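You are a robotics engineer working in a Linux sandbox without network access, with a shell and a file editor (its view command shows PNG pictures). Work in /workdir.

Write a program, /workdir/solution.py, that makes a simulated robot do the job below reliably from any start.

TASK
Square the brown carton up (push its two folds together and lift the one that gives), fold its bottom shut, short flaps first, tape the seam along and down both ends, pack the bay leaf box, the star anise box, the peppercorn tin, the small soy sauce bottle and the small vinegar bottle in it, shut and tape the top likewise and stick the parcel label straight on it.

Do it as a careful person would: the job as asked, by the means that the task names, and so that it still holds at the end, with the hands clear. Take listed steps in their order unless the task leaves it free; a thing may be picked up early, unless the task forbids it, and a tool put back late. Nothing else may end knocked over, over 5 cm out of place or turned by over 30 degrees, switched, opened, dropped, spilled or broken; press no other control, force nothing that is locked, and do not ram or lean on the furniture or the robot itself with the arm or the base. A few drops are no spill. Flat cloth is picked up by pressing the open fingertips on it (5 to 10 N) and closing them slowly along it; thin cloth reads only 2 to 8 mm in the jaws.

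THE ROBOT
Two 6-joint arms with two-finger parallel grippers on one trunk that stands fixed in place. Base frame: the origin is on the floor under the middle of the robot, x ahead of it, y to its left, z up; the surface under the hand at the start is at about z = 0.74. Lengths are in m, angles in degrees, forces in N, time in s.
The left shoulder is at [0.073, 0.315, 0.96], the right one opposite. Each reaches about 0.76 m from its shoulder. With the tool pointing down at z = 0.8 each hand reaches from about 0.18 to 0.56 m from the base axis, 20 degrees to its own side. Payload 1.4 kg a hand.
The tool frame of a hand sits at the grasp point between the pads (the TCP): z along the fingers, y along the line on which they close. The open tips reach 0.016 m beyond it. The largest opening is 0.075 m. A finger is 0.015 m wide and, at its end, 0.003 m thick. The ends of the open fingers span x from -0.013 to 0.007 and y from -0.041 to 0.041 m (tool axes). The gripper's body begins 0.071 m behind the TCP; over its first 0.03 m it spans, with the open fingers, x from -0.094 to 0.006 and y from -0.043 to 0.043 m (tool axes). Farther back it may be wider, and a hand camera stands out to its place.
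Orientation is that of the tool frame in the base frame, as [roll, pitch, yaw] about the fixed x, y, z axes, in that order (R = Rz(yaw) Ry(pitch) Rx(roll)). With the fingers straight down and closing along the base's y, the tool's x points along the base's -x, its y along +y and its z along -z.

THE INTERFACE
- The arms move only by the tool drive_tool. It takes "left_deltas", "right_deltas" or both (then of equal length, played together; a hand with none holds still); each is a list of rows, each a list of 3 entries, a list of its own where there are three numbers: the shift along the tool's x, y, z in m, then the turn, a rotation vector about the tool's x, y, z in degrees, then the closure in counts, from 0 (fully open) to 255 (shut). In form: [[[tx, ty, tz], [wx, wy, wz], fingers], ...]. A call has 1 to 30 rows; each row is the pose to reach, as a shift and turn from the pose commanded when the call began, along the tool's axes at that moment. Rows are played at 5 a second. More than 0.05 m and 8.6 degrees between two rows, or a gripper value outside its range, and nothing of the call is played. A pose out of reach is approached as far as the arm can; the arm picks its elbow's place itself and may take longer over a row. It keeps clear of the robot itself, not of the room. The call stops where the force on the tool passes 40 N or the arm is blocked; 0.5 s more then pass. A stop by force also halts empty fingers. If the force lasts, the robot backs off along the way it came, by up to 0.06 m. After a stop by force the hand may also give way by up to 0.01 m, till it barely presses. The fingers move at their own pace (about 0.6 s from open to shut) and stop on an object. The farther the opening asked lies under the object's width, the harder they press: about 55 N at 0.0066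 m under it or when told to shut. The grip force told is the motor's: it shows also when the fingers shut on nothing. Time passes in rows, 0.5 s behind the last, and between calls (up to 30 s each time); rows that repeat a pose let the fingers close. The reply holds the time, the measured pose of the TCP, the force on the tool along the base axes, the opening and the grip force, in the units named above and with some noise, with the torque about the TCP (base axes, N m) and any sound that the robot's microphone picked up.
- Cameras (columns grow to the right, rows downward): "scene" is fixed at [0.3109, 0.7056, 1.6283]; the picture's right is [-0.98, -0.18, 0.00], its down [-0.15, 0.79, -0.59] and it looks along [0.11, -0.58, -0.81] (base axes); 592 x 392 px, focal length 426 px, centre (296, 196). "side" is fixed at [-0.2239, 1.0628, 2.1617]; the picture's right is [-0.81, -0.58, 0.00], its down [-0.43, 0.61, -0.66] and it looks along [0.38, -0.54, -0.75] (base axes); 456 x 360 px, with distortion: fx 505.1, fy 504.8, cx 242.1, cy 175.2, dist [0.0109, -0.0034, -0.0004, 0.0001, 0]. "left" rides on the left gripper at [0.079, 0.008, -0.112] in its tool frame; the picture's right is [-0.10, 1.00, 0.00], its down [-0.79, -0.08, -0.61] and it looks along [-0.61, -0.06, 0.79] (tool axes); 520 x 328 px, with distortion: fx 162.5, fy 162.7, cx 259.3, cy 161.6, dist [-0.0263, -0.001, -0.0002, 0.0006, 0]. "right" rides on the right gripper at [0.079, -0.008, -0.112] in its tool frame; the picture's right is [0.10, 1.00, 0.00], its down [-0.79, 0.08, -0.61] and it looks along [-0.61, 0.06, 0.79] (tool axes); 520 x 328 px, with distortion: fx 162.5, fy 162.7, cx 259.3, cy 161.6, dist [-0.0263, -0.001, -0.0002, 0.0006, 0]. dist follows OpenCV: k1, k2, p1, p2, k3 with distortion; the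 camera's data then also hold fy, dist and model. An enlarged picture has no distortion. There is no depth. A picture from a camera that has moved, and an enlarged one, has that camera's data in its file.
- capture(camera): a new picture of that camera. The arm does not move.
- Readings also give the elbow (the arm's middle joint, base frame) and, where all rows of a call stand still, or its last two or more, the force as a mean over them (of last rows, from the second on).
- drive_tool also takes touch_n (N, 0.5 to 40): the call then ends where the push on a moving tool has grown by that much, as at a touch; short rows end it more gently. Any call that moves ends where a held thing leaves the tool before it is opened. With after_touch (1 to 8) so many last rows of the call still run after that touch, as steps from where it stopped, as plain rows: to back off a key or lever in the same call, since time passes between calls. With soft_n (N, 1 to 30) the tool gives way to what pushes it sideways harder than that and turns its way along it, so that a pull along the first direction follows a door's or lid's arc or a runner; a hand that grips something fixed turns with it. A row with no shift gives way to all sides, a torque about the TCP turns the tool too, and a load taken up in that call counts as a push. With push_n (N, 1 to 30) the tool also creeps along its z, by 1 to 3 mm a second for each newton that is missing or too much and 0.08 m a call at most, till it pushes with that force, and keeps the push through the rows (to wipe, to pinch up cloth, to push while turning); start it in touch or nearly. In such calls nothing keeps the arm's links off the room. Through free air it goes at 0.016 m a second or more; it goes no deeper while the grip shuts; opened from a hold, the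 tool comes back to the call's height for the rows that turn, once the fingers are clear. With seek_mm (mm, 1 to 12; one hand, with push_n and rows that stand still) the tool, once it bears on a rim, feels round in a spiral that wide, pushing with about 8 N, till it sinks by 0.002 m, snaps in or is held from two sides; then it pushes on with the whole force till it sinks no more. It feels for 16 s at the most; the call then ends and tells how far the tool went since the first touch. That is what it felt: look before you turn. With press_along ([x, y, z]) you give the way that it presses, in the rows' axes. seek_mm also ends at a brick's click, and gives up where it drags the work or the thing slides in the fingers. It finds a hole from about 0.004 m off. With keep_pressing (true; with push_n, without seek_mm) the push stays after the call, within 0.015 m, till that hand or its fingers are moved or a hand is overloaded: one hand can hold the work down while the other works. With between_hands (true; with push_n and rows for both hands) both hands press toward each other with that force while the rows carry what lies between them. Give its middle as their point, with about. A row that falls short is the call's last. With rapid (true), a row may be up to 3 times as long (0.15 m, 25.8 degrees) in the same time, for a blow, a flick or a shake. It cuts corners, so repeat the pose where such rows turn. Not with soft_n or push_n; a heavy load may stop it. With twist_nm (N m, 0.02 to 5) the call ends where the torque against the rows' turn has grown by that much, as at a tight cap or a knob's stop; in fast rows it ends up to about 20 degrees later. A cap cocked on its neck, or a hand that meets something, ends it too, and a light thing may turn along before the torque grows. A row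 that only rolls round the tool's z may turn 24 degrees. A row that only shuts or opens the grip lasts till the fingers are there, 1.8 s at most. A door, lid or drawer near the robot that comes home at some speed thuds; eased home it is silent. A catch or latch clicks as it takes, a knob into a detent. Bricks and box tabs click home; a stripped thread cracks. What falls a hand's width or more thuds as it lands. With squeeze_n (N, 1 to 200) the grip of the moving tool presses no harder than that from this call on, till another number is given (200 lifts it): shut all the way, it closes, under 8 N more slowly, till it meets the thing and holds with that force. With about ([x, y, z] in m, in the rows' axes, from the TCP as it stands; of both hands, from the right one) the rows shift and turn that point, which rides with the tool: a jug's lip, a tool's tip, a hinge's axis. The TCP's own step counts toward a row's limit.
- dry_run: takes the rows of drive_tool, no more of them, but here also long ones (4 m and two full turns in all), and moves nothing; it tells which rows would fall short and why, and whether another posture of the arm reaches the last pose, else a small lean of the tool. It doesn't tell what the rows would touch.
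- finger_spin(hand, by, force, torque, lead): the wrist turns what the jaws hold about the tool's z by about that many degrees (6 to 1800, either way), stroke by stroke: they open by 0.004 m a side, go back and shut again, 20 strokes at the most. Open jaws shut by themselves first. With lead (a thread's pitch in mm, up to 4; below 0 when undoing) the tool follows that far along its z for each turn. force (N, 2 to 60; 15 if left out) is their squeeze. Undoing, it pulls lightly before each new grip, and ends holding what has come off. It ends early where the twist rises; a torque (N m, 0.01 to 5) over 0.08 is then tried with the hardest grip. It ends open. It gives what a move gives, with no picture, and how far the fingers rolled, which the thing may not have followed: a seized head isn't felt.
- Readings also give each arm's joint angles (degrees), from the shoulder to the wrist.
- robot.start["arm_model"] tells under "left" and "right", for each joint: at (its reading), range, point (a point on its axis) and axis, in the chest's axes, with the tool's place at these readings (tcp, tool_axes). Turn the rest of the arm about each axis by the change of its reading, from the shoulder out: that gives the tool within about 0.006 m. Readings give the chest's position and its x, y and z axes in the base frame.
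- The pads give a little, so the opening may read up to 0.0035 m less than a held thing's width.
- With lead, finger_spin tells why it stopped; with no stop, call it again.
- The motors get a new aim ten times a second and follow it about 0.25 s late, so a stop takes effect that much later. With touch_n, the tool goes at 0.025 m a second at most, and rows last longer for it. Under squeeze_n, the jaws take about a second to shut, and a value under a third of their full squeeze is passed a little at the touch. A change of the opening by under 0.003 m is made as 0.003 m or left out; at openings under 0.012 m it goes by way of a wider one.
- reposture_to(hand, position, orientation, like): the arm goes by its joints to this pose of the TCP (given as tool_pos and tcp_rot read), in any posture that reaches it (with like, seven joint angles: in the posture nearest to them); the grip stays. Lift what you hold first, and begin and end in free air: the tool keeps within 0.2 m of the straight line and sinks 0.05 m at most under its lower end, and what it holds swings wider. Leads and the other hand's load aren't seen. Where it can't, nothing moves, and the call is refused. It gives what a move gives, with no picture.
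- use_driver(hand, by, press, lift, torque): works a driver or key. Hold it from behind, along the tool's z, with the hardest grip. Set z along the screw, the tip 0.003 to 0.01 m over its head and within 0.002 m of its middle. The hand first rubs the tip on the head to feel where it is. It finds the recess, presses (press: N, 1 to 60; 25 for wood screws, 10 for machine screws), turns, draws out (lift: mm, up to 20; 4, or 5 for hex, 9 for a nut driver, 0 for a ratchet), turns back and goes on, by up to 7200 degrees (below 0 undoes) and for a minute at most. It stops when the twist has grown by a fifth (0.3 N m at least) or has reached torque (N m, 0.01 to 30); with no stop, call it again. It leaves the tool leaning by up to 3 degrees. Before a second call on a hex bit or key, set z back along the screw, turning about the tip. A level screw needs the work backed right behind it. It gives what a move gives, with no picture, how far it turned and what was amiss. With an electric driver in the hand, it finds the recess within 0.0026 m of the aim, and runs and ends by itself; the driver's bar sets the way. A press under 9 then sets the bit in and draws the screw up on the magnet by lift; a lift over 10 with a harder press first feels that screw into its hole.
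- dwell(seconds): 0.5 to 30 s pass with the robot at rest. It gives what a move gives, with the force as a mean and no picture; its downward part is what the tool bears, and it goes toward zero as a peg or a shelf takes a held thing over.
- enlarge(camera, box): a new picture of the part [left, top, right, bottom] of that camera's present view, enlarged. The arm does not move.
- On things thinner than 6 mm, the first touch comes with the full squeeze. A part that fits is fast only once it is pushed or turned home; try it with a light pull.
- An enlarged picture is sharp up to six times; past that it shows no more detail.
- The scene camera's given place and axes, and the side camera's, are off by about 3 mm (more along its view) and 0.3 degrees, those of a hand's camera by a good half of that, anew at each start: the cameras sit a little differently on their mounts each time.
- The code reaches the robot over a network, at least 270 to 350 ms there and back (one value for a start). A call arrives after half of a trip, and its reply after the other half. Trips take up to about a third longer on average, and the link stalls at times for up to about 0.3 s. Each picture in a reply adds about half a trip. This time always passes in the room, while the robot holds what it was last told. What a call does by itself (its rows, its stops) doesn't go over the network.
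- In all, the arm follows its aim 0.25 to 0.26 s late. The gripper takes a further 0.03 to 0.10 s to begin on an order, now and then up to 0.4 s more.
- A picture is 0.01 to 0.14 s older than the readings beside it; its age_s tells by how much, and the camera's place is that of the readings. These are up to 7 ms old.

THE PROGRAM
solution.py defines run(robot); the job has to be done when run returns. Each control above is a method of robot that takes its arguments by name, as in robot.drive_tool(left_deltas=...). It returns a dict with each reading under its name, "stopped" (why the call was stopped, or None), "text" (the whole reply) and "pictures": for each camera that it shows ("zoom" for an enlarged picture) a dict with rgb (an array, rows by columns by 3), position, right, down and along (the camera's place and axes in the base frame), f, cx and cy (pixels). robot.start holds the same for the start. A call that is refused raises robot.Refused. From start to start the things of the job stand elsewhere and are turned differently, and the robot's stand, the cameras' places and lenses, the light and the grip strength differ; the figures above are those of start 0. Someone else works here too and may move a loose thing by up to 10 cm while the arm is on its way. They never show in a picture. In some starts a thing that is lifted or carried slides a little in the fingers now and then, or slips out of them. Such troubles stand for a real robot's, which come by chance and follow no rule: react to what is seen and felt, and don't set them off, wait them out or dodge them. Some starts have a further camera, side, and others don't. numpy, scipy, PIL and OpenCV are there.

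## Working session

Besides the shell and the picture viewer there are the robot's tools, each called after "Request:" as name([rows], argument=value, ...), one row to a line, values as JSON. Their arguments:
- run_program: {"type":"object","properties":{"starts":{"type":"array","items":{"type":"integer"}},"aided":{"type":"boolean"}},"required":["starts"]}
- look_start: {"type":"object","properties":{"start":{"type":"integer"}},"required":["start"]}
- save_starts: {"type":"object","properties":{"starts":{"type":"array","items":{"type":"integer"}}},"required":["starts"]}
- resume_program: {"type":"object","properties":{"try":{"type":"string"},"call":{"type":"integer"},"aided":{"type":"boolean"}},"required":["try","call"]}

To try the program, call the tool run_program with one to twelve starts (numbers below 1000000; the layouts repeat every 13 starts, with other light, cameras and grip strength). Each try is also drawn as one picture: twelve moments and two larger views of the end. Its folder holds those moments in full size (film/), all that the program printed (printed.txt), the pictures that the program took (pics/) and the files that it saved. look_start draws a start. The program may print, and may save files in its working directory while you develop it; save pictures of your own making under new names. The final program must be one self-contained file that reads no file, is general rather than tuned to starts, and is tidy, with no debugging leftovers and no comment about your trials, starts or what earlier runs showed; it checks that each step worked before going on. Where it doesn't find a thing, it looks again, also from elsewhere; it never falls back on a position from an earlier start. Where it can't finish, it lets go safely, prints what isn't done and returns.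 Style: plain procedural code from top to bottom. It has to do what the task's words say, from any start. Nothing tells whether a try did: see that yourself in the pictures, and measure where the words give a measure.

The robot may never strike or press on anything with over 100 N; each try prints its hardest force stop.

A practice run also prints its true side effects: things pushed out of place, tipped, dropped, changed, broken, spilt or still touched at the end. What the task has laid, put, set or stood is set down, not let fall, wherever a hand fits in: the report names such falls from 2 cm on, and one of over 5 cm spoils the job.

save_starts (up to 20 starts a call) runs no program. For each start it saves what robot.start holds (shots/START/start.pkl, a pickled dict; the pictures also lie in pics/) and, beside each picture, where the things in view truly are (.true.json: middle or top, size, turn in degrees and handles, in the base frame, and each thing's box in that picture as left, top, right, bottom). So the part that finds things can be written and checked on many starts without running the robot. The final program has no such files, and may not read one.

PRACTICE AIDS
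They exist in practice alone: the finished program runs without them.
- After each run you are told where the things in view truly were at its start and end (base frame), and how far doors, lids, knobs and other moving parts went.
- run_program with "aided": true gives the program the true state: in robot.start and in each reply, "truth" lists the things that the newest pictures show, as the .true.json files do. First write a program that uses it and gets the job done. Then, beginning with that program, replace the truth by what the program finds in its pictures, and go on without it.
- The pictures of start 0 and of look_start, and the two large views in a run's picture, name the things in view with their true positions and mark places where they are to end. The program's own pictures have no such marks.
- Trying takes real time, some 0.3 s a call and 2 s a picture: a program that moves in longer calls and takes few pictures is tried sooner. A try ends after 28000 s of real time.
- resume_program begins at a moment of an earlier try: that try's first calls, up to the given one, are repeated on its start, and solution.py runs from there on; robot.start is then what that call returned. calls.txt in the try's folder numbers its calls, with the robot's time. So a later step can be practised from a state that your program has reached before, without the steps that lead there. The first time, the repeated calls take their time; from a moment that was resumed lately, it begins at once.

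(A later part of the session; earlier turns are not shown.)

```bash
cd /workdir; cat new/e_things.py; ls runs/098_start42/pics | head -5; ls runs/098_start42/pics | wc -l; cat tmp/nl.py | head -40
```

```text
# ---------------------------------------------------------------- finding the coloured things

def patch(colour, middle, u, v, step=0.005):
    """Probes (place, normal, area, colour) on a rectangle with half sides u and v; it faces along u x v."""
    a, b = (np.linspace(-1, 1, 2 * max(2, round(2 * np.linalg.norm(w) / step)) + 1)[1::2] for w in (u, v))
    places = (middle + a[:, None, None] * u + b[:, None] * v).reshape(-1, 3)
    normal = np.cross(u, v)
    return np.column_stack([places, np.tile([*unit(normal), 4 * np.linalg.norm(normal) / len(places), COLOURS.index(colour)], (len(places), 1))])


def brick(colour, low, high, faces="xXyYZ", step=0.005):
    middle, half = (np.array(high) + low) / 2, np.diag(np.subtract(high, low)) / 2
    parts = []
    for face in faces:
        k, sign = "xyz".index(face.lower()), 1 if face.isupper() else -1
        parts.append(patch(colour, middle + sign * half[k], sign * half[(k + 1) % 3], half[(k + 2) % 3], step))
    return np.vstack(parts)


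def frame_of(colour, low, high, wide, z=0.0):
    """Probes on a flat band round a rectangle."""
    (x0, y0), (x1, y1) = low, high
    sides = [(x0 - wide, y0, x0, y1), (x1, y0, x1 + wide, y1), (x0, y0 - wide, x1, y0), (x0, y1, x1, y1 + wide)]
    return np.vstack([brick(colour, [a, b, z - 0.001], [c, d, z], "Z", 0.008) for a, b, c, d in sides])


def turned(profile, middle=NONE, step=0.004):
    """Probes on a turned shape; its profile is a list of (colour, radius, height, next radius, next height), going up and in."""
    rows = []
    for colour, r0, z0, r1, z1 in profile:
        length = math.hypot(r1 - r0, z1 - z0)
        rings = max(1, round(length / step))
        for s in (np.arange(rings) + 0.5) / rings:
            r, z = r0 + s * (r1 - r0), z0 + s * (z1 - z0)
            n = max(5, round(2 * math.pi * r / step))
            for a in (np.arange(n) + s * rings) * 360 / n:
                out = np.array([cos(a), sin(a), 0])
                rows.append([*(middle + r * out + z * UP), *((out * (z1 - z0) + UP * (r0 - r1)) / length), 2 * math.pi * r / n * length / rings, COLOURS.index(colour)])
    return np.array(rows)


def spice_box(colour, size):
    x, y, z = np.array(size) / 2
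    return np.vstack([brick(colour, [-x, -y, -z], [x, y, z], "xXyYz"), brick(colour, [-x, y / 2, 0], [x, y, z], "Z"), brick("bright", [-x, -y, 0], [x, y / 2, z], "Z")])


def weighed(probes, factor):
    return probes * [1, 1, 1, 1, 1, 1, factor, 1]


def bottle(cap, contents):
    body = [("white", 0.022, 0.005, 0.022, 0.039), (cap, 0.022, 0.039, 0.022, 0.046), (contents, 0.022, 0.047, 0.02, 0.058), (contents, 0.02, 0.058, 0.0135, 0.066)]
    return np.vstack([turned(body, -0.0405 * UP), weighed(turned([(cap, 0.0125, 0.067, 0.0125, 0.081), (cap, 0.0125, 0.081, 0, 0.081)], -0.0405 * UP, 0.003), 4)])


COLOURS = ["bright", "white", "green", "blue", "red", "orange", "roll", "purple", "dark", "wood", "table", "other", "dull"]
GOODS = {
    "bay leaf box": dict(size=np.array([0.048, 0.085, 0.032]), round=False, probes=spice_box("green", [0.048, 0.085, 0.032])),
    "star anise box": dict(size=np.array([0.045, 0.065, 0.04]), round=False, probes=spice_box("orange", [0.045, 0.065, 0.04])),
    "peppercorn tin": dict(size=np.array([0.05, 0.05, 0.056]), round=True, probes=turned(
        [("white", 0.024, 0.004, 0.024, 0.036), ("dark", 0.024, 0.038, 0.024, 0.043), ("white", 0.025, 0.045, 0.025, 0.056), ("white", 0.025, 0.056, 0, 0.056),
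         ("other", 0.035, 0.064, 0.029, 0.056)], -0.028 * UP)),
    "small soy sauce bottle": dict(size=np.array([0.044, 0.044, 0.081]), round=True, probes=bottle("green", "dark")),
    "small vinegar bottle": dict(size=np.array([0.044, 0.044, 0.081]), round=True, probes=bottle("blue", "wood"))}
HUB = np.array([0.039, 0.01, 0.0])
GUN_PROBES = np.vstack([brick("red", [-0.1535, -0.028, -0.018], [-0.03, -0.006, 0.018], "xyYZ", 0.006),
                        turned([("red", 0.037, 0.028, 0, 0.028), ("roll", 0.053, -0.022, 0.053, 0.025), ("roll", 0.053, 0.025, 0.04, 0.025)], HUB, 0.006)])
LABEL_PROBES = brick("bright", [-0.038, -0.057, -0.001], [0.038, 0.057, 0], "Z")
HALF_LABEL_PROBES = np.vstack([LABEL_PROBES, weighed(frame_of("dull", [-0.038, -0.057], [0.038, 0.057], 0.012), 2)])
HALF_LABEL_PROBES = HALF_LABEL_PROBES[HALF_LABEL_PROBES[:, 1] > 0]
FEEDER_PROBES = np.vstack([brick("dark", [-0.058, -0.026, -0.075], [0.058, 0.082, 0], "xXY", 0.012), brick("dark", [-0.058, 0.059, -0.01], [0.058, 0.082, 0], "Z"),
                           brick("dark", [-0.058, -0.026, -0.01], [-0.04, 0.059, 0], "Z"), brick("dark", [0.04, -0.026, -0.01], [0.058, 0.059, 0], "Z")])
TRAY_PROBES = np.vstack([frame_of("purple", [-0.08, -0.14], [0.08, 0.14], 0.013), frame_of("wood", [-0.1, -0.16], [0.1, 0.16], 0.008)])
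BOARD = pose(NONE, aim([-sin(60), 0, cos(60)], UP))
BOARD_PROBES = np.vstack([frame_of("white", [-0.2, 0.012], [0.2, 0.293], 0.012), frame_of("other", [-0.212, 0], [0.212, 0.305], 0.02),
                          weighed(brick("white", [-0.2, 0, -0.001], [0.2, 0.3, 0], "Z", 0.02), 0.3)])
TABLE_GRID = np.stack([*np.meshgrid(np.arange(0.3, 0.75, 0.01), np.arange(-0.6, 0.65, 0.01))], -1).reshape(-1, 2)


def ramp(value, none, full):
    return np.clip((value - none) / (full - none), 0, 1)


def colours(picture):
    """For each of the colours a map from -1 (not this colour) to 1; the table's wood is the standard for hue and brightness."""
    if "colours" not in picture:
        logs = np.log(cv2.GaussianBlur(picture["rgb"].astype(np.float32), (0, 0), 0.7) + 8)
        hues = np.dstack([logs[..., 0] - logs[..., 1], logs[..., 2] - logs[..., 1], logs.mean(2)])
        spots = np.column_stack([TABLE_GRID, np.full(len(TABLE_GRID), TABLE)])
        wood = sample(hues, project(picture, spots[in_sight(picture, spots)])[0])
        wood = wood[(np.abs(wood[:, 0] - 0.28) < 0.17) & (np.abs(wood[:, 1] + 0.39) < 0.17)]
        known = S.setdefault("wood", {})
        if len(wood) > 150:
            known[picture["camera"]] = np.r_[np.median(wood[:, :2], 0), np.percentile(wood[:, 2], 60)]
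        a, b, light = (hues - known.get(picture["camera"], [0.27, -0.39, 4.8])).astype(np.float32).transpose(2, 0, 1)
        grey = ramp(np.hypot(a + 0.18, b - 0.29), 0.25, 0.14)
        maps = dict(
            bright=ramp(light, -0.1, 0.2) * ramp(b - a, 0.12, 0.25), white=grey * ramp(light, -0.85, -0.5),
            green=ramp(a, -0.25, -0.38) * ramp(b + a, 0.05, -0.1), blue=ramp(b, 0.42, 0.55) * ramp(a, -0.15, -0.28),
            red=ramp(a, 0.15, 0.3) * ramp(a + b, 0.25, 0.45) * ramp(b - a, 0.15, 0), orange=ramp(a, 0.08, 0.2) * ramp(b, 0.25, 0.1),
            roll=ramp(a - b, 0.2, 0.45), purple=ramp(b, 0.38, 0.52) * ramp(a, -0.2, -0.08),
            dark=ramp(light, -0.1, -0.35) * ramp(b, 0, 0.12) * ramp(b, 0.58, 0.45), wood=ramp(np.hypot(a, b), 0.26, 0.14))
        maps["table"] = maps["wood"] * ramp(light, -0.65, -0.4)
        maps["other"] = 1 - maps["white"] * ramp(light, -0.3, 0)
        maps["dull"] = 1 - maps["bright"]
        picture["colours"] = np.vstack([2 * maps[name] - 1 for name in COLOURS]).astype(np.float32)
    return picture["colours"]


def fineness(picture, place):
    """How much a picture counts for something at this place, by its pixels to the millimetre."""
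    return min(picture["f"] / project(picture, place)[1] / 1000, 1.2) ** 2


def colour_match(picture, probes, T):
    """How well a picture agrees with a thing's probes at each of many poses, from -1 to 1; what is hidden counts as 0."""
    turn = T[:, :3, :3].transpose(0, 2, 1)
    places = T[:, None, :3, 3] + probes[:, :3] @ turn
    uv, distance = project(picture, places)
    facing = ((probes[:, 3:6] @ turn) * (picture["T"][:3, 3] - places)).sum(-1) / distance
    weight = probes[:, 6] * np.maximum(facing - 0.1, 0)
    seen = sample(picture["sight"], uv, cv2.INTER_NEAREST) > distance + 0.01
    uv[..., 1] += probes[:, 7] * len(picture["rgb"])
    return (weight * seen * sample(colours(picture), uv)).sum(1) / (weight.sum(1) + 0.03 * probes[:, 6].sum())


def best_of(score, guess, spread, rounds=7, n=150):
    """Improves a guess of some numbers by trying many near it; returns them with their score."""
    dice, guess, cover = np.random.default_rng(0), np.array(guess, float), np.diag(np.square(spread))
    for _ in range(rounds):
        tries = dice.multivariate_normal(guess, cover, n)
        tries[0] = guess
        good = tries[np.argsort(-score(tries))[:n // 8]]
        guess, cover = good.mean(0), 0.25 * cover + np.cov(good.T)
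    return guess, score(guess[None])[0]


def flat_poses(numbers, z):
    return pose(np.column_stack([numbers[:, :2], np.full(len(numbers), z)]), rot(UP, numbers[:, 2]))


def lattice(low, high, step, yaws):
    return np.stack(np.meshgrid(np.arange(low[0], high[0], step), np.arange(low[1], high[1], step), yaws), -1).reshape(-1, 3)


def peaks(numbers, scores, count, gap):
    """The best few of many poses that are not beside one another."""
    picks, scores = [], scores.copy()
    for _ in range(count):
        picks.append(numbers[scores.argmax()])
        scores[np.linalg.norm((numbers - picks[-1])[:, :3] * [1, 1, 0.0008], axis=1) < gap] = -9
    return picks


def find(pictures, probes, z, low, high, yaws, step=0.012, rest=np.eye(4)):
    """The pose (x, y and yaw within bounds) at which a thing best fits the pictures, and how well it fits the best of them."""
    few, numbers = probes[np.random.default_rng(0).choice(len(probes), 100, p=probes[:, 6] / probes[:, 6].sum())], lattice(low, high, step, yaws)
    few[:, 6] = 1
    places = np.column_stack([numbers[::37, :2], np.full(len(numbers[::37]), z)])
    pictures = sorted(pictures, key=lambda picture: -in_sight(picture, places).mean() * fineness(picture, places.mean(0)) ** 0.5)[:8]
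    rough = sum(np.concatenate([colour_match(picture, few, T @ rest) for T in np.array_split(flat_poses(numbers, z), 1 + len(numbers) // 4000)]) for picture in pictures)
    results = []
    for start in peaks(numbers, rough, 3, 2 * step):
        weights = np.array([fineness(picture, [*start[:2], z]) for picture in pictures])
        used = np.argsort(-weights * [max(colour_match(picture, probes, flat_poses(start[None], z) @ rest)[0] + 0.3, 0.01) for picture in pictures])[:4]

        def score(tries):
            return sum(weights[k] * colour_match(pictures[k], probes[::1 + len(probes) // 500], flat_poses(tries, z) @ rest) for k in used) / weights[used].sum()

        results.append(best_of(score, start, [0.6 * step, 0.6 * step, 8 if len(yaws) > 1 else 0.01]))
    numbers = max(results, key=lambda result: result[1])[0]
    T = flat_poses(numbers[None], z) @ rest
    return T[0], max(colour_match(picture, probes, T)[0] for picture in pictures)


# ---------------------------------------------------------------- the table and the flat carton, seen from above

CELL, CORNER = 0.002, np.array([0.1, -0.9])
CELLS = CORNER + CELL * np.stack(np.meshgrid(np.arange(340), np.arange(720), indexing="ij"), -1)


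def from_above(pictures, z, values):
    """The mean, over the pictures that see each cell of a level, of values(picture, the cells' pixels, which of them are seen); and its weight."""
    places, total, weights = np.dstack([CELLS, np.full(CELLS.shape[:2], z)]), 0, 0
    for picture in pictures:
        uv, distance = project(picture, places)
        seen = (sample(picture["sight"], uv, cv2.INTER_NEAREST) > distance + 0.01).astype(np.float32)
        weight = seen * np.minimum(picture["f"] * (picture["T"][2, 3] - z) / distance ** 2 / 600, 1) ** 2
        total, weights = total + weight * values(picture, uv, seen), weights + weight
    return (total / (weights + 0.01)).astype(np.float32), weights


def table_edges(pictures):
    """The x of the table's near edge and the y of its right edge."""
    bare = from_above(pictures, TABLE, lambda picture, uv, seen: sample(colours(picture), uv + [0, COLOURS.index("table") * len(picture["rgb"])]))[0]
    x, y = CELLS[:, 0, 0], CELLS[0, :, 1]
    near = x[np.cumsum(np.percentile(bare[:, np.abs(y) < 0.45], 60, axis=1) - 0.3).argmin()]
    return near, y[np.cumsum(np.percentile(bare[(x > near + 0.02) & (x < near + 0.45)], 85, axis=0) - 0.3).argmin()]


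def dark_lines(picture, uv, seen):
    light = seen * np.log(sample(picture["rgb"][..., 0].astype(np.float32), uv) + 8)
    wide, narrow = (cv2.GaussianBlur(light, (0, 0), size) / (cv2.GaussianBlur(seen, (0, 0), size) + 1e-4) for size in (4, 0.8))
    return np.clip(wide - narrow, -0.15, 0.15)


def find_flat(pictures, low, high):
    """The flat carton by its outline, creases and slots: a frame under the middle of its lower long wall, and how clearly it shows."""
    lines = from_above(pictures, TABLE + 0.008, dark_lines)[0]
    dark, busy = np.clip(lines / 0.03, -1, 1), np.minimum(cv2.blur(np.abs(lines), (5, 5)) / 0.02, 1)
    lengthwise = np.vstack([np.linspace([x, 0.1, 0], [x, -0.25, 0], 14) for x in (-0.126, -0.0505, 0.0505, 0.126)])
    crosswise = np.vstack([np.linspace([-0.12, y, 0], [0.12, y, 0], 12) for y in (0.11, -0.038, -0.042, -0.26)])
    plain = np.array([[x, y, 0] for x in (-0.09, -0.02, 0.02, 0.09) for y in (0.08, 0.035, -0.01, -0.07, -0.12, -0.17, -0.22)])

    def score(tries):
        T = flat_poses(tries, 0)
        return sum(weight * sample(image, ((T[:, None, :2, 3] + P @ T[:, :2, :3].transpose(0, 2, 1) - CORNER) / CELL)[..., ::-1]).mean(1)
                   for weight, image, P in ((0.55, dark, lengthwise), (0.55, dark, crosswise), (-0.4, busy, plain)))

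    tries = lattice(low, high, 0.004, np.arange(-24, 25, 2))
    starts = peaks(tries, np.concatenate([score(part) for part in np.array_split(tries, 30)]), 3, 0.03)
    _, (_, second), (numbers, best) = sorted((best_of(score, start, [0.003, 0.003, 1.5]) for start in starts), key=lambda result: result[1])
    return flat_poses(numbers[None], TABLE)[0], best + 2 * (best - second)


000_left.json
000_left.png
000_right.json
000_right.png
000_scene.json
112
import glob,pickle,json,sys,time,os
for f in sorted(glob.glob('/workdir/new/[a-y]_*.py')): exec(compile(open(f).read(),f,'exec'))
np.set_printoptions(precision=3,suppress=True,linewidth=220)
log=print
st=pickle.load(open('/workdir/shots/0/start.pkl','rb')); load_arms(st)
def layout(n):
    D={}
    for f in glob.glob(f'/workdir/shots/{n}/pics/*.true.json'):
        for t in json.load(open(f))['things']: D[t['name']]=t
    if 'brown carton' not in D:
        t=D['brown carton inside']; D['brown carton']=dict(centre=list(np.round(np.array(t['top'])+rot(UP,t['yaw']+90)@[0.044,0,-0.076],3)),yaw=t['yaw'])
    return D
def rawpic(path):
    c=json.load(open(path.replace('.png','.json'))); c={k:(np.array(v) if isinstance(v,list) else v) for k,v in c.items()}
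    c['rgb']=cv2.imread(path)[...,::-1].copy(); return c
LAY=pickle.load(open('/workdir/tmp/L.pkl','rb'))
def lay_things(n):
    D=LAY[n]; t=D['brown carton']; C=placed(*t['centre'][:2],TABLE,t['yaw']+90); TH={'carton':C}
    g=D.get('red tape gun'); TH['gun']=placed(*g['centre'][:2],GUN_LYING,g['yaw']) if g else C@placed(0,-0.345,0.029,0)
    l=D['parcel label']; TH['label']=placed(*l['centre'][:2],0.815,l['yaw'])
    TH['board']=pickle.load(open('/workdir/tmp/boards.pkl','rb'))[n]
    for k,gd in GOODS.items():
        if k in D: TH[k]=placed(*D[k]['centre'][:2],0.744+gd['size'][2]/2,D[k]['yaw'])
    return TH
def lay_blocks(TH,but=()):
    bl=[block(pose(),[0.2,-1,0.6],[1.2,1,TABLE]),block(TH['label'],[-0.06,-0.03,-0.075],[0.06,0.087,0.0]),block(TH['label'],[-0.038,-0.057,-0.002],[0.038,0,0.0]),block(TH['board'],[-0.16,-0.21,-0.05],[0.16,0.21,0.003])]
    bl[-1]=block(TH['board'],[-0.212,0,-0.1],[0.212,0.305,0.003])
    if 'gun' not in but: bl+=gun_blocks(TH['gun'])
    return bl+[block(TH[k],-g['size']/2,g['size']/2) for k,g in GOODS.items() if k in TH and k not in but]
def mm(v): return np.round(np.asarray(v)*1000).astype(int)
def resume(run,n):
    state,arm,read,d=pickle.load(open(glob.glob(f'/workdir/runs/{run}*/ck{n}.pkl')[0],'rb')); S.update(state); ARM.update(arm); READ.update(read)
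def why(hand,T,blocks,balls=(),opening=0.0,load=None):
    q,r,links=postures(ARM[hand],T[None]); own=hand_balls(opening)
    if load is not None: own=np.vstack([own,load])
    P=np.vstack([apply(T,own[:,:3]),links[0]]); R=np.r_[own[:,3],LINK_RADII]; out=[]
    for i,b in enumerate(list(blocks)+TRUNK):
        g=gaps(P,[b])-R; out.append((g.min(),f'block{i}',g.argmin()))
    for i,b in enumerate(balls):
        g=np.linalg.norm(P-b[:3],axis=1)-R-b[3]; out.append((g.min(),f'ball{i}',g.argmin()))
```

```bash
cd /workdir; sed -n 1,135p new/i_open.py; for s in 41 43 44 45; do echo == $s; grep -v "stops so far: [0-9]*\(, the hardest at [0-9]* N\)\?$" runs/098_start$s/log.txt | sed -n '/CHECK 1/,/FAILED\|CHECK 2/p' | cut -c1-130 | grep -v "^seen\|^flaws\|CHECK 1\|FAILED"; done
```

```text
# ---------------------------------------------------------------- squaring the carton up and standing it up

FOLD_AXES = {"left": aim([0.25, -0.25, -1], [0, 1, -0.25]), "right": aim([0.3, 0.65, -1], [0, 1, 0.65])}
OUTSIDE = {"left": 0.132, "right": -0.287}


def beside_fold(hand, y, z):
    return S["things"]["carton"] @ tip_at([S["on fold"], y, z], FOLD_AXES[hand])


def room_at_folds(x):
    S["on fold"] = x
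    return min(0.7, *[ease(hand, beside_fold(hand, y, 0.0)[None], room("carton")[1:], spare=0.03, touch=0)[0] for hand, y in OUTSIDE.items()])


def feel_table():
    """Rests the shut fingertips on the table beside both folds, and puts the arms' measure right by it; returns how high the tips read."""
    for _ in range(4):
        S["on fold"] = max((-0.02, 0.0, 0.02, 0.035, -0.035), key=room_at_folds)
        for hand in ("right", "left"):
            travel(hand, beside_fold(hand, OUTSIDE[hand], 0.045), room(), 0.0)
        if look_again("carton"):
            break
    for z in (-0.012, -0.022, -0.032):
        together({hand: [beside_fold(hand, OUTSIDE[hand], z)] for hand in HANDS}, 0.008)
        if all(tip_of(hand)[2] > TABLE + z + 0.008 for hand in HANDS):
            break
    together({hand: [beside_fold(hand, OUTSIDE[hand], tip_of(hand)[2] - TABLE - 0.006)] for hand in HANDS}, 0.008)
    log("  touched", z, *[mm(tip_height(here(hand)) - TABLE) for hand in HANDS])  #dbg
    solve_flaws(*S["survey"], [(hand, read_pose(hand), TABLE) for hand in HANDS])
    S["told"] = {hand: truly(hand, S["sent"][hand]) for hand in HANDS}
    pictures = [dict(picture, T=camera_pose(picture)) for picture in S["last seen in"]]
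    S["things"]["carton"] = search("carton", pictures, S["things"]["carton"][:3, 3], 0.02)[0]
    return {hand: tip_of(hand)[2] - TABLE for hand in HANDS}


def keep_heights(heights, shifts=dict.fromkeys(HANDS, NONE), tries=1):
    """Shifts the hands and brings their fingertips to these heights above the table."""
    for _ in range(tries):
        misses = {hand: TABLE + heights[hand] - tip_of(hand)[2] for hand in HANDS}
        if tries > 1 and max(map(abs, misses.values())) < 0.0005:
            break
        together({hand: [moved(told(hand), shifts[hand] + misses[hand] * UP)] for hand in HANDS}, 0.005)


def fold_arc(R, angle):
    """The right tool, which met the flat carton's fold at R, where that fold is when the walls have opened by an angle."""
    C = S["things"]["carton"]
    shift = 0.15 * (1 - cos(angle)) * C[:3, 1] + (0.15 * sin(angle) - 0.017 * min(angle / 90, 1)) * UP
    return pose(R[:3, 3] + shift, rot(C[:3, 0], 0.3 * min(angle, 70)) @ R[:3, :3])


def break_fold(ground, height, force):
    """Pushes the folds together, the right one at a height, and lifts that one; tells how it went and where both tools met the folds."""
    across, heights = S["things"]["carton"][:3, 1], {"left": ground["left"] - 0.0005, "right": ground["right"] + height}
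    together({"left": [beside_fold("left", 0.128, heights["left"])], "right": [beside_fold("right", -0.28, heights["right"])]}, 0.008)
    keep_heights(heights, tries=6)
    for _ in range(4):
        keep_heights(heights, {"left": -0.006 * across, "right": 0.008 * across})
    keep_heights(heights, tries=5)
    L, R = here("left"), here("right")

    def span():
        return np.linalg.norm(tip_of("left") - tip_of("right"))

    def squeeze(angle, push):
        together({"left": [pushing("left", L, -0.85 * push * across - 2 * UP)], "right": [pushing("right", fold_arc(R, angle), push * (across - 0.05 * UP))]}, 0.008)
        log("  squeeze", angle, push, mm(tip_of("right") - apply(R, TIP)), mm(tip_of("left") - apply(L, TIP)), "span", mm(span()), truth_line())  #dbg

    flat = span()
    log("  at folds", *[mm(apply(inv(S["things"]["carton"]), tip_of(hand))) for hand in HANDS], "want", mm(heights["right"]), "span", mm(flat))  #dbg
    outcome = "over" if flat < 0.362 else None
    for angle, push in ((0, 7), (7, 12), (10, force), (22, 0.8 * force), (34, 8)):
        if outcome is None:
            squeeze(angle, push)
            outcome = "over" if flat - span() > 0.012 + angle / 2000 else None
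    if outcome is None and flat - span() > 0.011:
        return "open", L, R
    R = moved(R, 0.02 * UP * (outcome == "over"))
    together({"left": [pushing("left", L, -4 * across - 2 * UP)], "right": [pushing("right", R, 3 * across)]}, 0.008)
    together({"left": [L, beside_fold("left", OUTSIDE["left"], 0.02)], "right": [R, beside_fold("right", OUTSIDE["right"], 0.025)]}, 0.008)
    return outcome, L, R


def lean_over(L, R):
    """Opens the walls on and leans them far over the other way, until their creases keep them square; the left hand leans out of their way.

    The carton slides to the right as far as that hand needs room; returns that distance."""
    C = S["things"]["carton"]
    ahead, across, angles = C[:3, 0], C[:3, 1], np.linspace(37, 122, 26)
    way_back = 0.003 * np.arange(11)[:, None] * (across + 1.5 * UP)

    def left(angle, slide):
        return tip_at(apply(L, TIP) - slide * ramp(angle, 50, 88) * across, rot(ahead, -np.clip(angle - 68, 0, 40)) @ L[:3, :3])

    def right(angle, slide):
        return moved(fold_arc(R, angle), -slide * ramp(angle, 50, 88) * across)

    blocks = room("carton")[1:]
    slide = max(np.arange(0, 0.13, 0.01), key=lambda s: min(0.7, *ease("left", moved(left(122, s), way_back), blocks, spare=0.04, touch=0)) - s)
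    play({"right": [pushing("right", right(a, slide), max(3, 8 - a / 20) * rot(ahead, -24) @ across) for a in angles],
          "left": [pushing("left", left(a, slide), -4 * across - 3 * UP) for a in angles]})
    log("  over", mm(slide), mm(tip_of("right") - apply(right(122, slide), TIP)), mm(tip_of("left") - apply(left(122, slide), TIP)), truth_line("over"))  #dbg
    S["things"]["carton"] = tipped((tip_of("left") - S["on fold"] * ahead - 0.113 * across)[:2], yaw_of(C), 0)
    S["upper"], S["lower"] = dict(OPEN), dict(OPEN)
    for _ in range(4):
        wait(30)
    play({"right": [moved(fold_arc(R, a), -slide * across) for a in range(115, 50, -6)], "left": list(moved(here("left"), way_back))})


def square_up():
    if not S["upper"]:
        ground, height, force = feel_table(), 0.0095, 17
        for _ in range(8):
            outcome, L, R = break_fold(ground, height, force)
            if outcome == "open":
                break
            height, force = (height - 0.0015, force) if outcome == "over" else (height + 0.001, 23)
            look_again("carton")
        else:
            raise Trouble("the carton does not open")
        lean_over(L, R)
    find_carton()
    log("  square", truth_line("square"))  #dbg
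    if abs(S["shear"]) > 22:
        raise Trouble("the carton does not stay square")


def long_flap_grips(names, slants, deep):
    """Ways to pinch the open carton's long flaps with the hand clear of the other flaps, as arguments for flap_grip."""
    own = hand_balls(0.045)
    options = itertools.product(names, [0], np.arange(-0.06, 0.07, 0.02), slants, (1, -1), [deep])
    return [option for option in options if (gaps(apply(flap_grip(*option), own[:, :3]), carton_blocks(pose(), OPEN, SHUT, option[:1])) - own[:, 3]).min() > 0.02]


== 41
touched -0.012 2 5
at folds [-16 129 2] [-22 -250 12] want 12 span 380
squeeze 0 7 [-2 4 1] [-1 -11 1] span 364
at folds [-20 117 2] [-22 -250 11] want 10 span 367
squeeze 0 7 [-1 3 0] [1 -2 1] span 362
squeeze 7 12 [-7 4 8] [1 -3 1] span 360
squeeze 10 17 [-7 7 13] [1 -5 1] span 356
squeeze 22 13.600000000000001 [-3 13 45] [1 -4 1] span 354
squeeze 34 8 [0 22 72] [1 -2 0] span 352
said 205.1 stops so far: 1, the hardest at 40 N stopped in row 18 (left hand): the force on the tool passed its limit at 40 N (the
== 43
touched -0.012 0 -1
at folds [-18 127 2] [-22 -250 12] want 11 span 376
squeeze 0 7 [-7 19 7] [0 -3 1] span 354
at folds [-22 128 2] [-21 -249 10] want 10 span 377
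squeeze 0 7 [-5 7 2] [0 0 1] span 370
squeeze 7 12 [-19 36 29] [8 -43 12] span 300
at folds [-22 127 2] [-22 -250 8] want 8 span 378
squeeze 0 7 [-4 6 2] [-1 -3 1] span 369
squeeze 7 12 [-10 7 12] [0 -4 1] span 367
squeeze 10 17 [-12 9 20] [0 -5 1] span 364
squeeze 22 13.600000000000001 [-12 17 49] [0 -4 1] span 361
squeeze 34 8 [-4 27 73] [0 -2 1] span 358
over 0 [1 0 5] [-1 3 0] c=[356 34 825] y=-1 t=4 lw=131 B:l1,r-0,b0 T:l0,r-0
carton [398 35] moved [5 -20] 3 0.33/0.57/478 miss [-1 -3] 0
square c=[354 39 818] y=-1 t=0 lw=89 B:l1,r0,f0 T:l0,r-0
CHECK 2 square the carton up t=356.2 cpu=43 03:04 456MB
== 44
touched -0.012 5 3
at folds [5 130 2] [0 -250 11] want 11 span 381
squeeze 0 7 [-2 3 0] [-1 -9 2] span 369
squeeze 7 12 [-9 6 14] [-1 -10 2] span 367
squeeze 10 17 [-11 10 22] [0 -11 3] span 363
at folds [0 122 2] [-1 -250 10] want 10 span 372
squeeze 0 7 [-1 1 0] [1 -2 1] span 369
squeeze 7 12 [-8 4 13] [0 -4 1] span 366
squeeze 10 17 [-7 6 20] [0 -5 1] span 363
squeeze 22 13.600000000000001 [-2 12 47] [0 -4 1] span 360
squeeze 34 8 [6 23 75] [0 -2 1] span 356
said 194.9 stops so far: 1, the hardest at 40 N stopped in row 19 (left hand): the force on the tool passed its limit at 40 N (the
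== 45
touched -0.012 1 3
at folds [-19 127 2] [-22 -250 12] want 12 span 378
squeeze 0 7 [-6 20 7] [0 -20 4] span 338
at folds [-19 126 2] [-22 -250 10] want 10 span 377
squeeze 0 7 [-3 6 1] [1 -3 2] span 368
squeeze 7 12 [-11 8 13] [1 -4 2] span 365
squeeze 10 17 [-13 10 20] [1 -5 2] span 363
squeeze 22 13.600000000000001 [-12 13 45] [2 -3 2] span 364
squeeze 34 8 [-2 18 70] [1 0 2] span 366
at folds [-20 125 2] [-22 -249 12] want 11 span 375
squeeze 0 7 [-6 7 1] [1 0 1] span 368
squeeze 7 12 [-22 41 29] [9 -48 16] span 287
at folds [-24 127 2] [-21 -250 10] want 10 span 378
squeeze 0 7 [-6 9 3] [0 0 1] span 368
squeeze 7 12 [-23 43 29] [8 -48 15] span 287
at folds [-24 125 2] [-20 -249 9] want 8 span 374
squeeze 0 7 [-4 6 2] [0 0 1] span 368
squeeze 7 12 [-9 7 11] [0 -2 1] span 365
squeeze 10 23 [-12 12 21] [1 -4 2] span 358
squeeze 22 18.400000000000002 [-10 19 52] [1 -3 2] span 357
squeeze 34 8 [-4 27 74] [0 0 1] span 356
said 273.2 stops so far: 1, the hardest at 40 N stopped in row 22 (left hand): the force on the tool passed its limit at 40 N (the
```

View /workdir/runs/098_start41/m0.jpg

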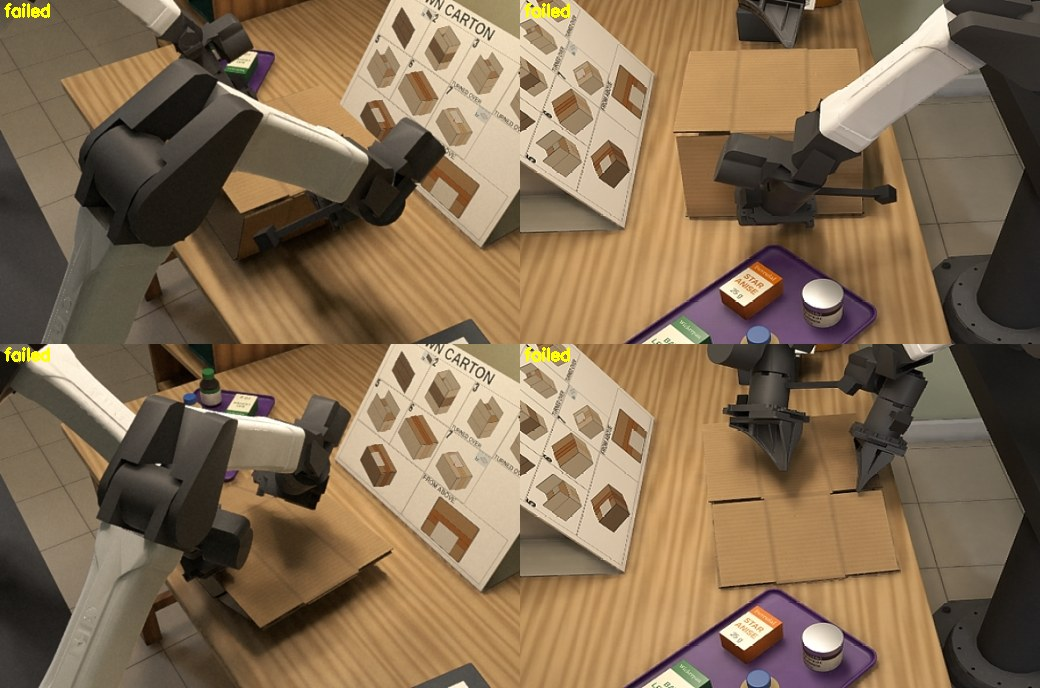

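```bash
cd /workdir; cat new/k_tape.py; grep -v "stops so far: [0-9]*\(, the hardest at [0-9]* N\)\?$" runs/098_start43/log.txt | sed -n '/CHECK 3/,$p' | cut -c1-170 | grep -v "^roll \|^pinch"
```

```text
# ---------------------------------------------------------------- taping a seam

TAPE_DOWN = 0.058
GUN_WAY = [(-END - 0.035, TOP - TAPE_DOWN, 86), (-END - ROLLER_RADIUS, TOP + 0.02, 86), (0.0, TOP + ROLLER_RADIUS, 75),
           (0.07, TOP + ROLLER_RADIUS, 40), (END + ROLLER_RADIUS, TOP, 40), (END + ROLLER_RADIUS, TOP - TAPE_DOWN, 64), (END + ROLLER_RADIUS, TOP - TAPE_DOWN, 40)]
STEADIES = np.array([tip_at([x, y, TOP], leaning(way, tilt, roll)) for x in (0.035, 0.048, 0.06) for y in (0.05, 0.01, -0.03) for way in (-120, -150)
                     for tilt in (38, 48) for roll in range(-180, 180, 30)])


def on_roof(above):
    """The left hand, in the carton's frame, with a fingertip on each long flap."""
    return tip_at([0, 0.08, TOP + above], aim([0, -sin(47), -cos(47)], X))


def gun_outline(B, *stop):
    T = B @ rolling(*stop) @ WORKING
    return np.vstack([outline("right", T), carried(B @ rolling(*stop), GUN_BALLS)])


def steadying(B):
    """The left hand's pose for holding the carton down beside the seam while the gun is at its left end, and the room it has."""
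    balls = np.vstack([gun_outline(B, *stop) for stop in GUN_WAY[3:]])
    blocks = room("carton", "gun") + carton_blocks(B, SHUT, SHUT)
    score = np.min([ease("left", T, blocks, balls) for T in (B @ STEADIES, moved(B @ STEADIES, 0.04 * UP))], 0)
    k = (np.minimum(score, 0.65) + 0.2 * score + STEADIES[:, :2, 3] @ [-8, 2]).argmax()
    return STEADIES[k], score[k]


def taping_place(height):
    load = carried(inv(WORKING), GUN_BALLS)
    needs = [("right", rolling(*stop) @ WORKING, 0.022, load) for stop in GUN_WAY[::-1]]
    needs += [("left", T, 0.045, None) for T in (on_roof(0), on_roof(0.09), backed(corner_grip("near", 46, S["slant"]), 0.038))]
    needs += [(hand, pose(PIVOT + 0.035 * SIDE[hand] * X) @ nips(hand)[0][::2], WIDE, None) for hand in HANDS]

    def between_hands(B):
        first = ease("left", B @ on_roof(0)[None], (), np.vstack([gun_outline(B, *stop) for stop in GUN_WAY[:3]]), 0.045)[0]
        log("     ", B[:2, 3], round(yaw_of(B)), first.round(2), steadying(B)[1].round(2)) if S.get("verbose") else None  #dbg
        return min(first, steadying(B)[1])

    return best_place(needs, height, np.arange(35, 71, 5), between_hands, leftmost=0.0)[0]


def press_roof():
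    """Presses both long flaps shut with the left hand, and keeps them so."""
    for _ in range(4):
        travel("left", S["things"]["carton"] @ on_roof(0.095), room(), WIDE)
        stayed = find_carton(["left"])
        distance, angle = apart(S["things"]["carton"], S["taping place"])
        if S["upper"] != SHUT and (distance > 0.025 or angle > 9):
            drag("near", pinch_long_flap("near"), S["taping place"])
        elif stayed:
            break
    B = S["things"]["carton"]
    go("left", B @ on_roof(0.065), step=0.015)
    for above, force, S["opening"]["left"] in ((0.055, 0, WIDE), (0.04, 2, WIDE), (0.03, 7, 0.065), (0.02, 10, 0.05), (0.01, 12, 0.04), (0, 15, 0.034), (0, 15, 0.034)):
        miss = servo({"left": effort(B @ on_roof(above), -force * UP, free=UP * (above == 0))})["left"]
    log("  roof", mm(miss), truth_line("roof"))  #dbg
    if abs(miss[2]) > 0.012:
        raise Trouble("the long flaps do not lie flat")
    expect(B, SHUT, S["lower"])


def roll_to(y, z, slope, way, force):
    """Takes the gun's roller to y and z over the seam, pushing along a way; returns the y and z where it has got to."""
    B = S["things"]["carton"]
    G, way = B @ rolling(y, z, slope), B[:3, :3] @ way
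    T = G @ WORKING
    moment = np.cross(apply(G, ROLLER) - T[:3, 3], force * way)
    S["trim"]["right"] = S["trim"]["right"] - way * (way @ S["trim"]["right"])
    miss = servo({"right": effort(T, force * way, moment, way, apply(inv(WORKING), ROLLER))}, 0.012)["right"] @ B[:3, :3]
    log("  roll", mm([y, z]), round(slope), round(force, 1), "at", mm(miss + [0, y, z]), "trim", mm(S["trim"]["right"] @ B[:3, :3]), true_roller(), said())  #dbg
    return np.array([y, z]) + miss[1:]


def working_grip():
    if gun_room(S["things"]["gun"], WORKING[None])[0] < 0.15:
        park_gun()
    return WORKING


def lay_strip():
    """Lays one strip of tape up the carton's right end, along the seam and down its left end."""
    take_gun(working_grip)
    press_roof()
    B, low, rim, level = S["things"]["carton"], TOP - TAPE_DOWN, END + ROLLER_RADIUS, TOP + ROLLER_RADIUS
    travel("right", B @ rolling(*GUN_WAY[0]) @ WORKING, room())
    for y in (-rim - 0.02, -rim - 0.008):
        roll_to(y, low, 86, NONE, 0)
    for force in (2, 5, 5):
        wall = roll_to(-rim, low, 86, Y, force)[0]
    for z in np.arange(low + 0.01, TOP + 0.04, 0.01):
        y = roll_to(wall, z, 86, Y, np.interp(z, [TOP - 0.03, TOP], [5, 3]))[0]
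        if y > wall + 0.012:
            break
    for y in np.linspace(y, 0.0, 6):
        roll_to(y, level, np.interp(y, [-0.1, -0.03], [86, 75]), -UP, 5)
    truth_line("half")  #dbg
    go("left", here("left"), backed(here("left"), 0.1), step=0.015)
    travel("left", rest_pose("left"), room(), 0.0)
    for y in np.linspace(0.0, 0.07, 5)[1:]:
        top = roll_to(y, level, np.interp(y, [0, 0.07], [75, 40]), -UP, 5)[1]
    hold = B @ steadying(B)[0]
    travel("left", moved(hold, 0.04 * UP), room())
    for above, force in ((0.015, 0), (0, 6), (0, 16)):
        servo({"left": effort(moved(hold, above * UP), -force * UP, free=UP * (above == 0))})
    for y in np.arange(0.085, rim + 0.04, 0.008):
        wall, z = roll_to(y, top, 40, -UP, 3.5)
        if z < top - 0.008:
            break
    truth_line("edge")  #dbg
    for z in np.linspace(z, top - level + low, 6):
        wall = roll_to(wall, z, 40, -Y, 4.5)[0]
    truth_line("down")  #dbg
    for slope in (48, 56, 64):
        roll_to(wall, z, slope, -Y, 4.5)
    truth_line("cut")  #dbg
    roll_to(wall + 0.02, z, 50, NONE, 0)
    go("left", here("left"), backed(here("left"), 0.08), step=0.015)
    rest("left")
    go("right", B @ rolling(wall + 0.03, TOP + 0.07, 50) @ WORKING, step=0.015)
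    lay_gun(S["held"]["right"]["place"])


def tape_seam():
    lay_strip()
    B = S["things"]["carton"]
    travel("right", lookout("right", apply(B, [0, -END, 0.03]), -B[:3, 1]), room())
    find_carton()
    pictures = glance(S["things"]["carton"][:3, 3])
    for picture in pictures: keep("taped", picture["rgb"])  #dbg
    if S["upper"] != SHUT or bare_spots(pictures) > 1:
        raise Trouble("the tape does not lie all along the seam")


CHECK 3 stand the carton on its top flaps t=404.3 cpu=50 03:06 456MB
place [0.415 -0.147] 0 score 0.7
place [0.428 -0.122] 10 score 0.67
place [0.415 -0.147] 35 score 0.83
carton [423 41] moved [0 0] 0 sh=-7 0.28/0.43/540 miss [3 -8] 0
placed [415 -148 866] 0 c=[418 -145 912] y=0 t=91 lw=90 B:l1,r-1,f1,b1 T:r-0
push left 48 [-2 -5 -2] [1 1 -4]
push left 150 [0 2 2] [-1 -2 -4]
carton [417 -146] moved [2 1] 1 0.27/0.65/412 miss [0 -4] -0
push right 48 [-2 0 -1] [-2 -1 0]
push right 100 [0 -1 -1] [1 3 -1]
carton [418 -151] moved [1 -5] 1 0.29/1.00/476 miss [1 -2] 0
folded c=[424 -141 911] y=36 t=90 lw=89 B:l90,r87,f46,b44 T:l0,f1
CHECK 4 fold its bottom flaps t=593.8 cpu=61 03:12 456MB
seen gun [0.281 -0.595 0.769] 20 0.79 miss [-5 -4] 1
gun grip [1 0 -2] [-0.9 0.2 -0.1] 0.0218
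carton [425 -143] moved [10 5] 1 0.21/0.57/400 miss [1 -2] -0
said 629.6 stops so far: 1 stopped in row 4 (left hand): the arm was blocked (hand on something outside); the commanded pose is now the measured one
FAILED the arm stopped in row 4 (left hand): the arm was blocked (hand on something outside); the commanded pose is now the measured one [' miss = servo({"left": effort(B
last: ['left_joint angles: [47.9, 17.1, 0.0, 105.2, 2.9, 84.5, -3.2]', 'right_joint angles: [-75.2, 33.8, 0.0, 104.3, 41.2, 82.6, 84.3]', "left joints allow a turn about 
carton [425 -142] moved [0 1] 0 0.27/1.00/517 miss [0 -2] -0
seen gun [0.277 -0.591 0.769] 22 0.8 miss [-5 -3] 2
gun grip [0 0 -1] [-0.9 3.4 0.4] 0.0218
carton [426 -144] moved [1 -2] 0 0.26/0.59/404 miss [1 -3] -0
roof [-11 10 3] c=[433 -144 911] y=33 t=90 lw=87 B:l90,r90,f90,b87 T:l0
REACH ['right hand out of reach, approached as far as the arm can: row 1 (row 1: the arm would meet the other arm; short by 0.004 m and 0.0 degrees)'] [(array([78., -5., 
REACH ['right hand out of reach, approached as far as the arm can: row 1 (row 1: the arm would meet the other arm; short by 0.012 m and 0.0 degrees)'] [(array([79., -3., 
REACH ['right hand out of reach, approached as far as the arm can: row 1 (row 1: the arm would meet the other arm; short by 0.009 m and 0.0 degrees)'] [(array([82., -0., 
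REACH ['right hand out of reach, approached as far as the arm can: row 1 (row 1: the arm would meet the other arm; short by 0.011 m and 0.0 degrees)'] [(array([84., 3., 1
REACH ['right hand out of reach, approached as far as the arm can: row 1 (row 1: the arm would meet the other arm; short by 0.009 m and 0.0 degrees)'] [(array([87., 7., 1
REACH ['right hand out of reach, approached as far as the arm can: row 1 (row 1: the arm would meet the other arm; short by 0.008 m and 0.0 degrees)'] [(array([92., 11., 
REACH ['right hand out of reach, approached as far as the arm can: row 4 (row 4: the arm is stretched; short by 0.004 m and 0.0 degrees)'] [(array([-33., 67., 29., -10., 
FAILED the arm stopped in row 3 (right hand): the arm was blocked (hand on something outside); the commanded pose is now the measured one [' miss = servo({"right": effort
last: ['left_joint angles: [31.4, 39.5, 0.0, 68.3, 45.5, 51.1, -8.4]', 'right_joint angles: [-32.1, 68.4, 0.0, 36.9, -5.1, 31.0, -46.8]', "right joints allow a turn about
```

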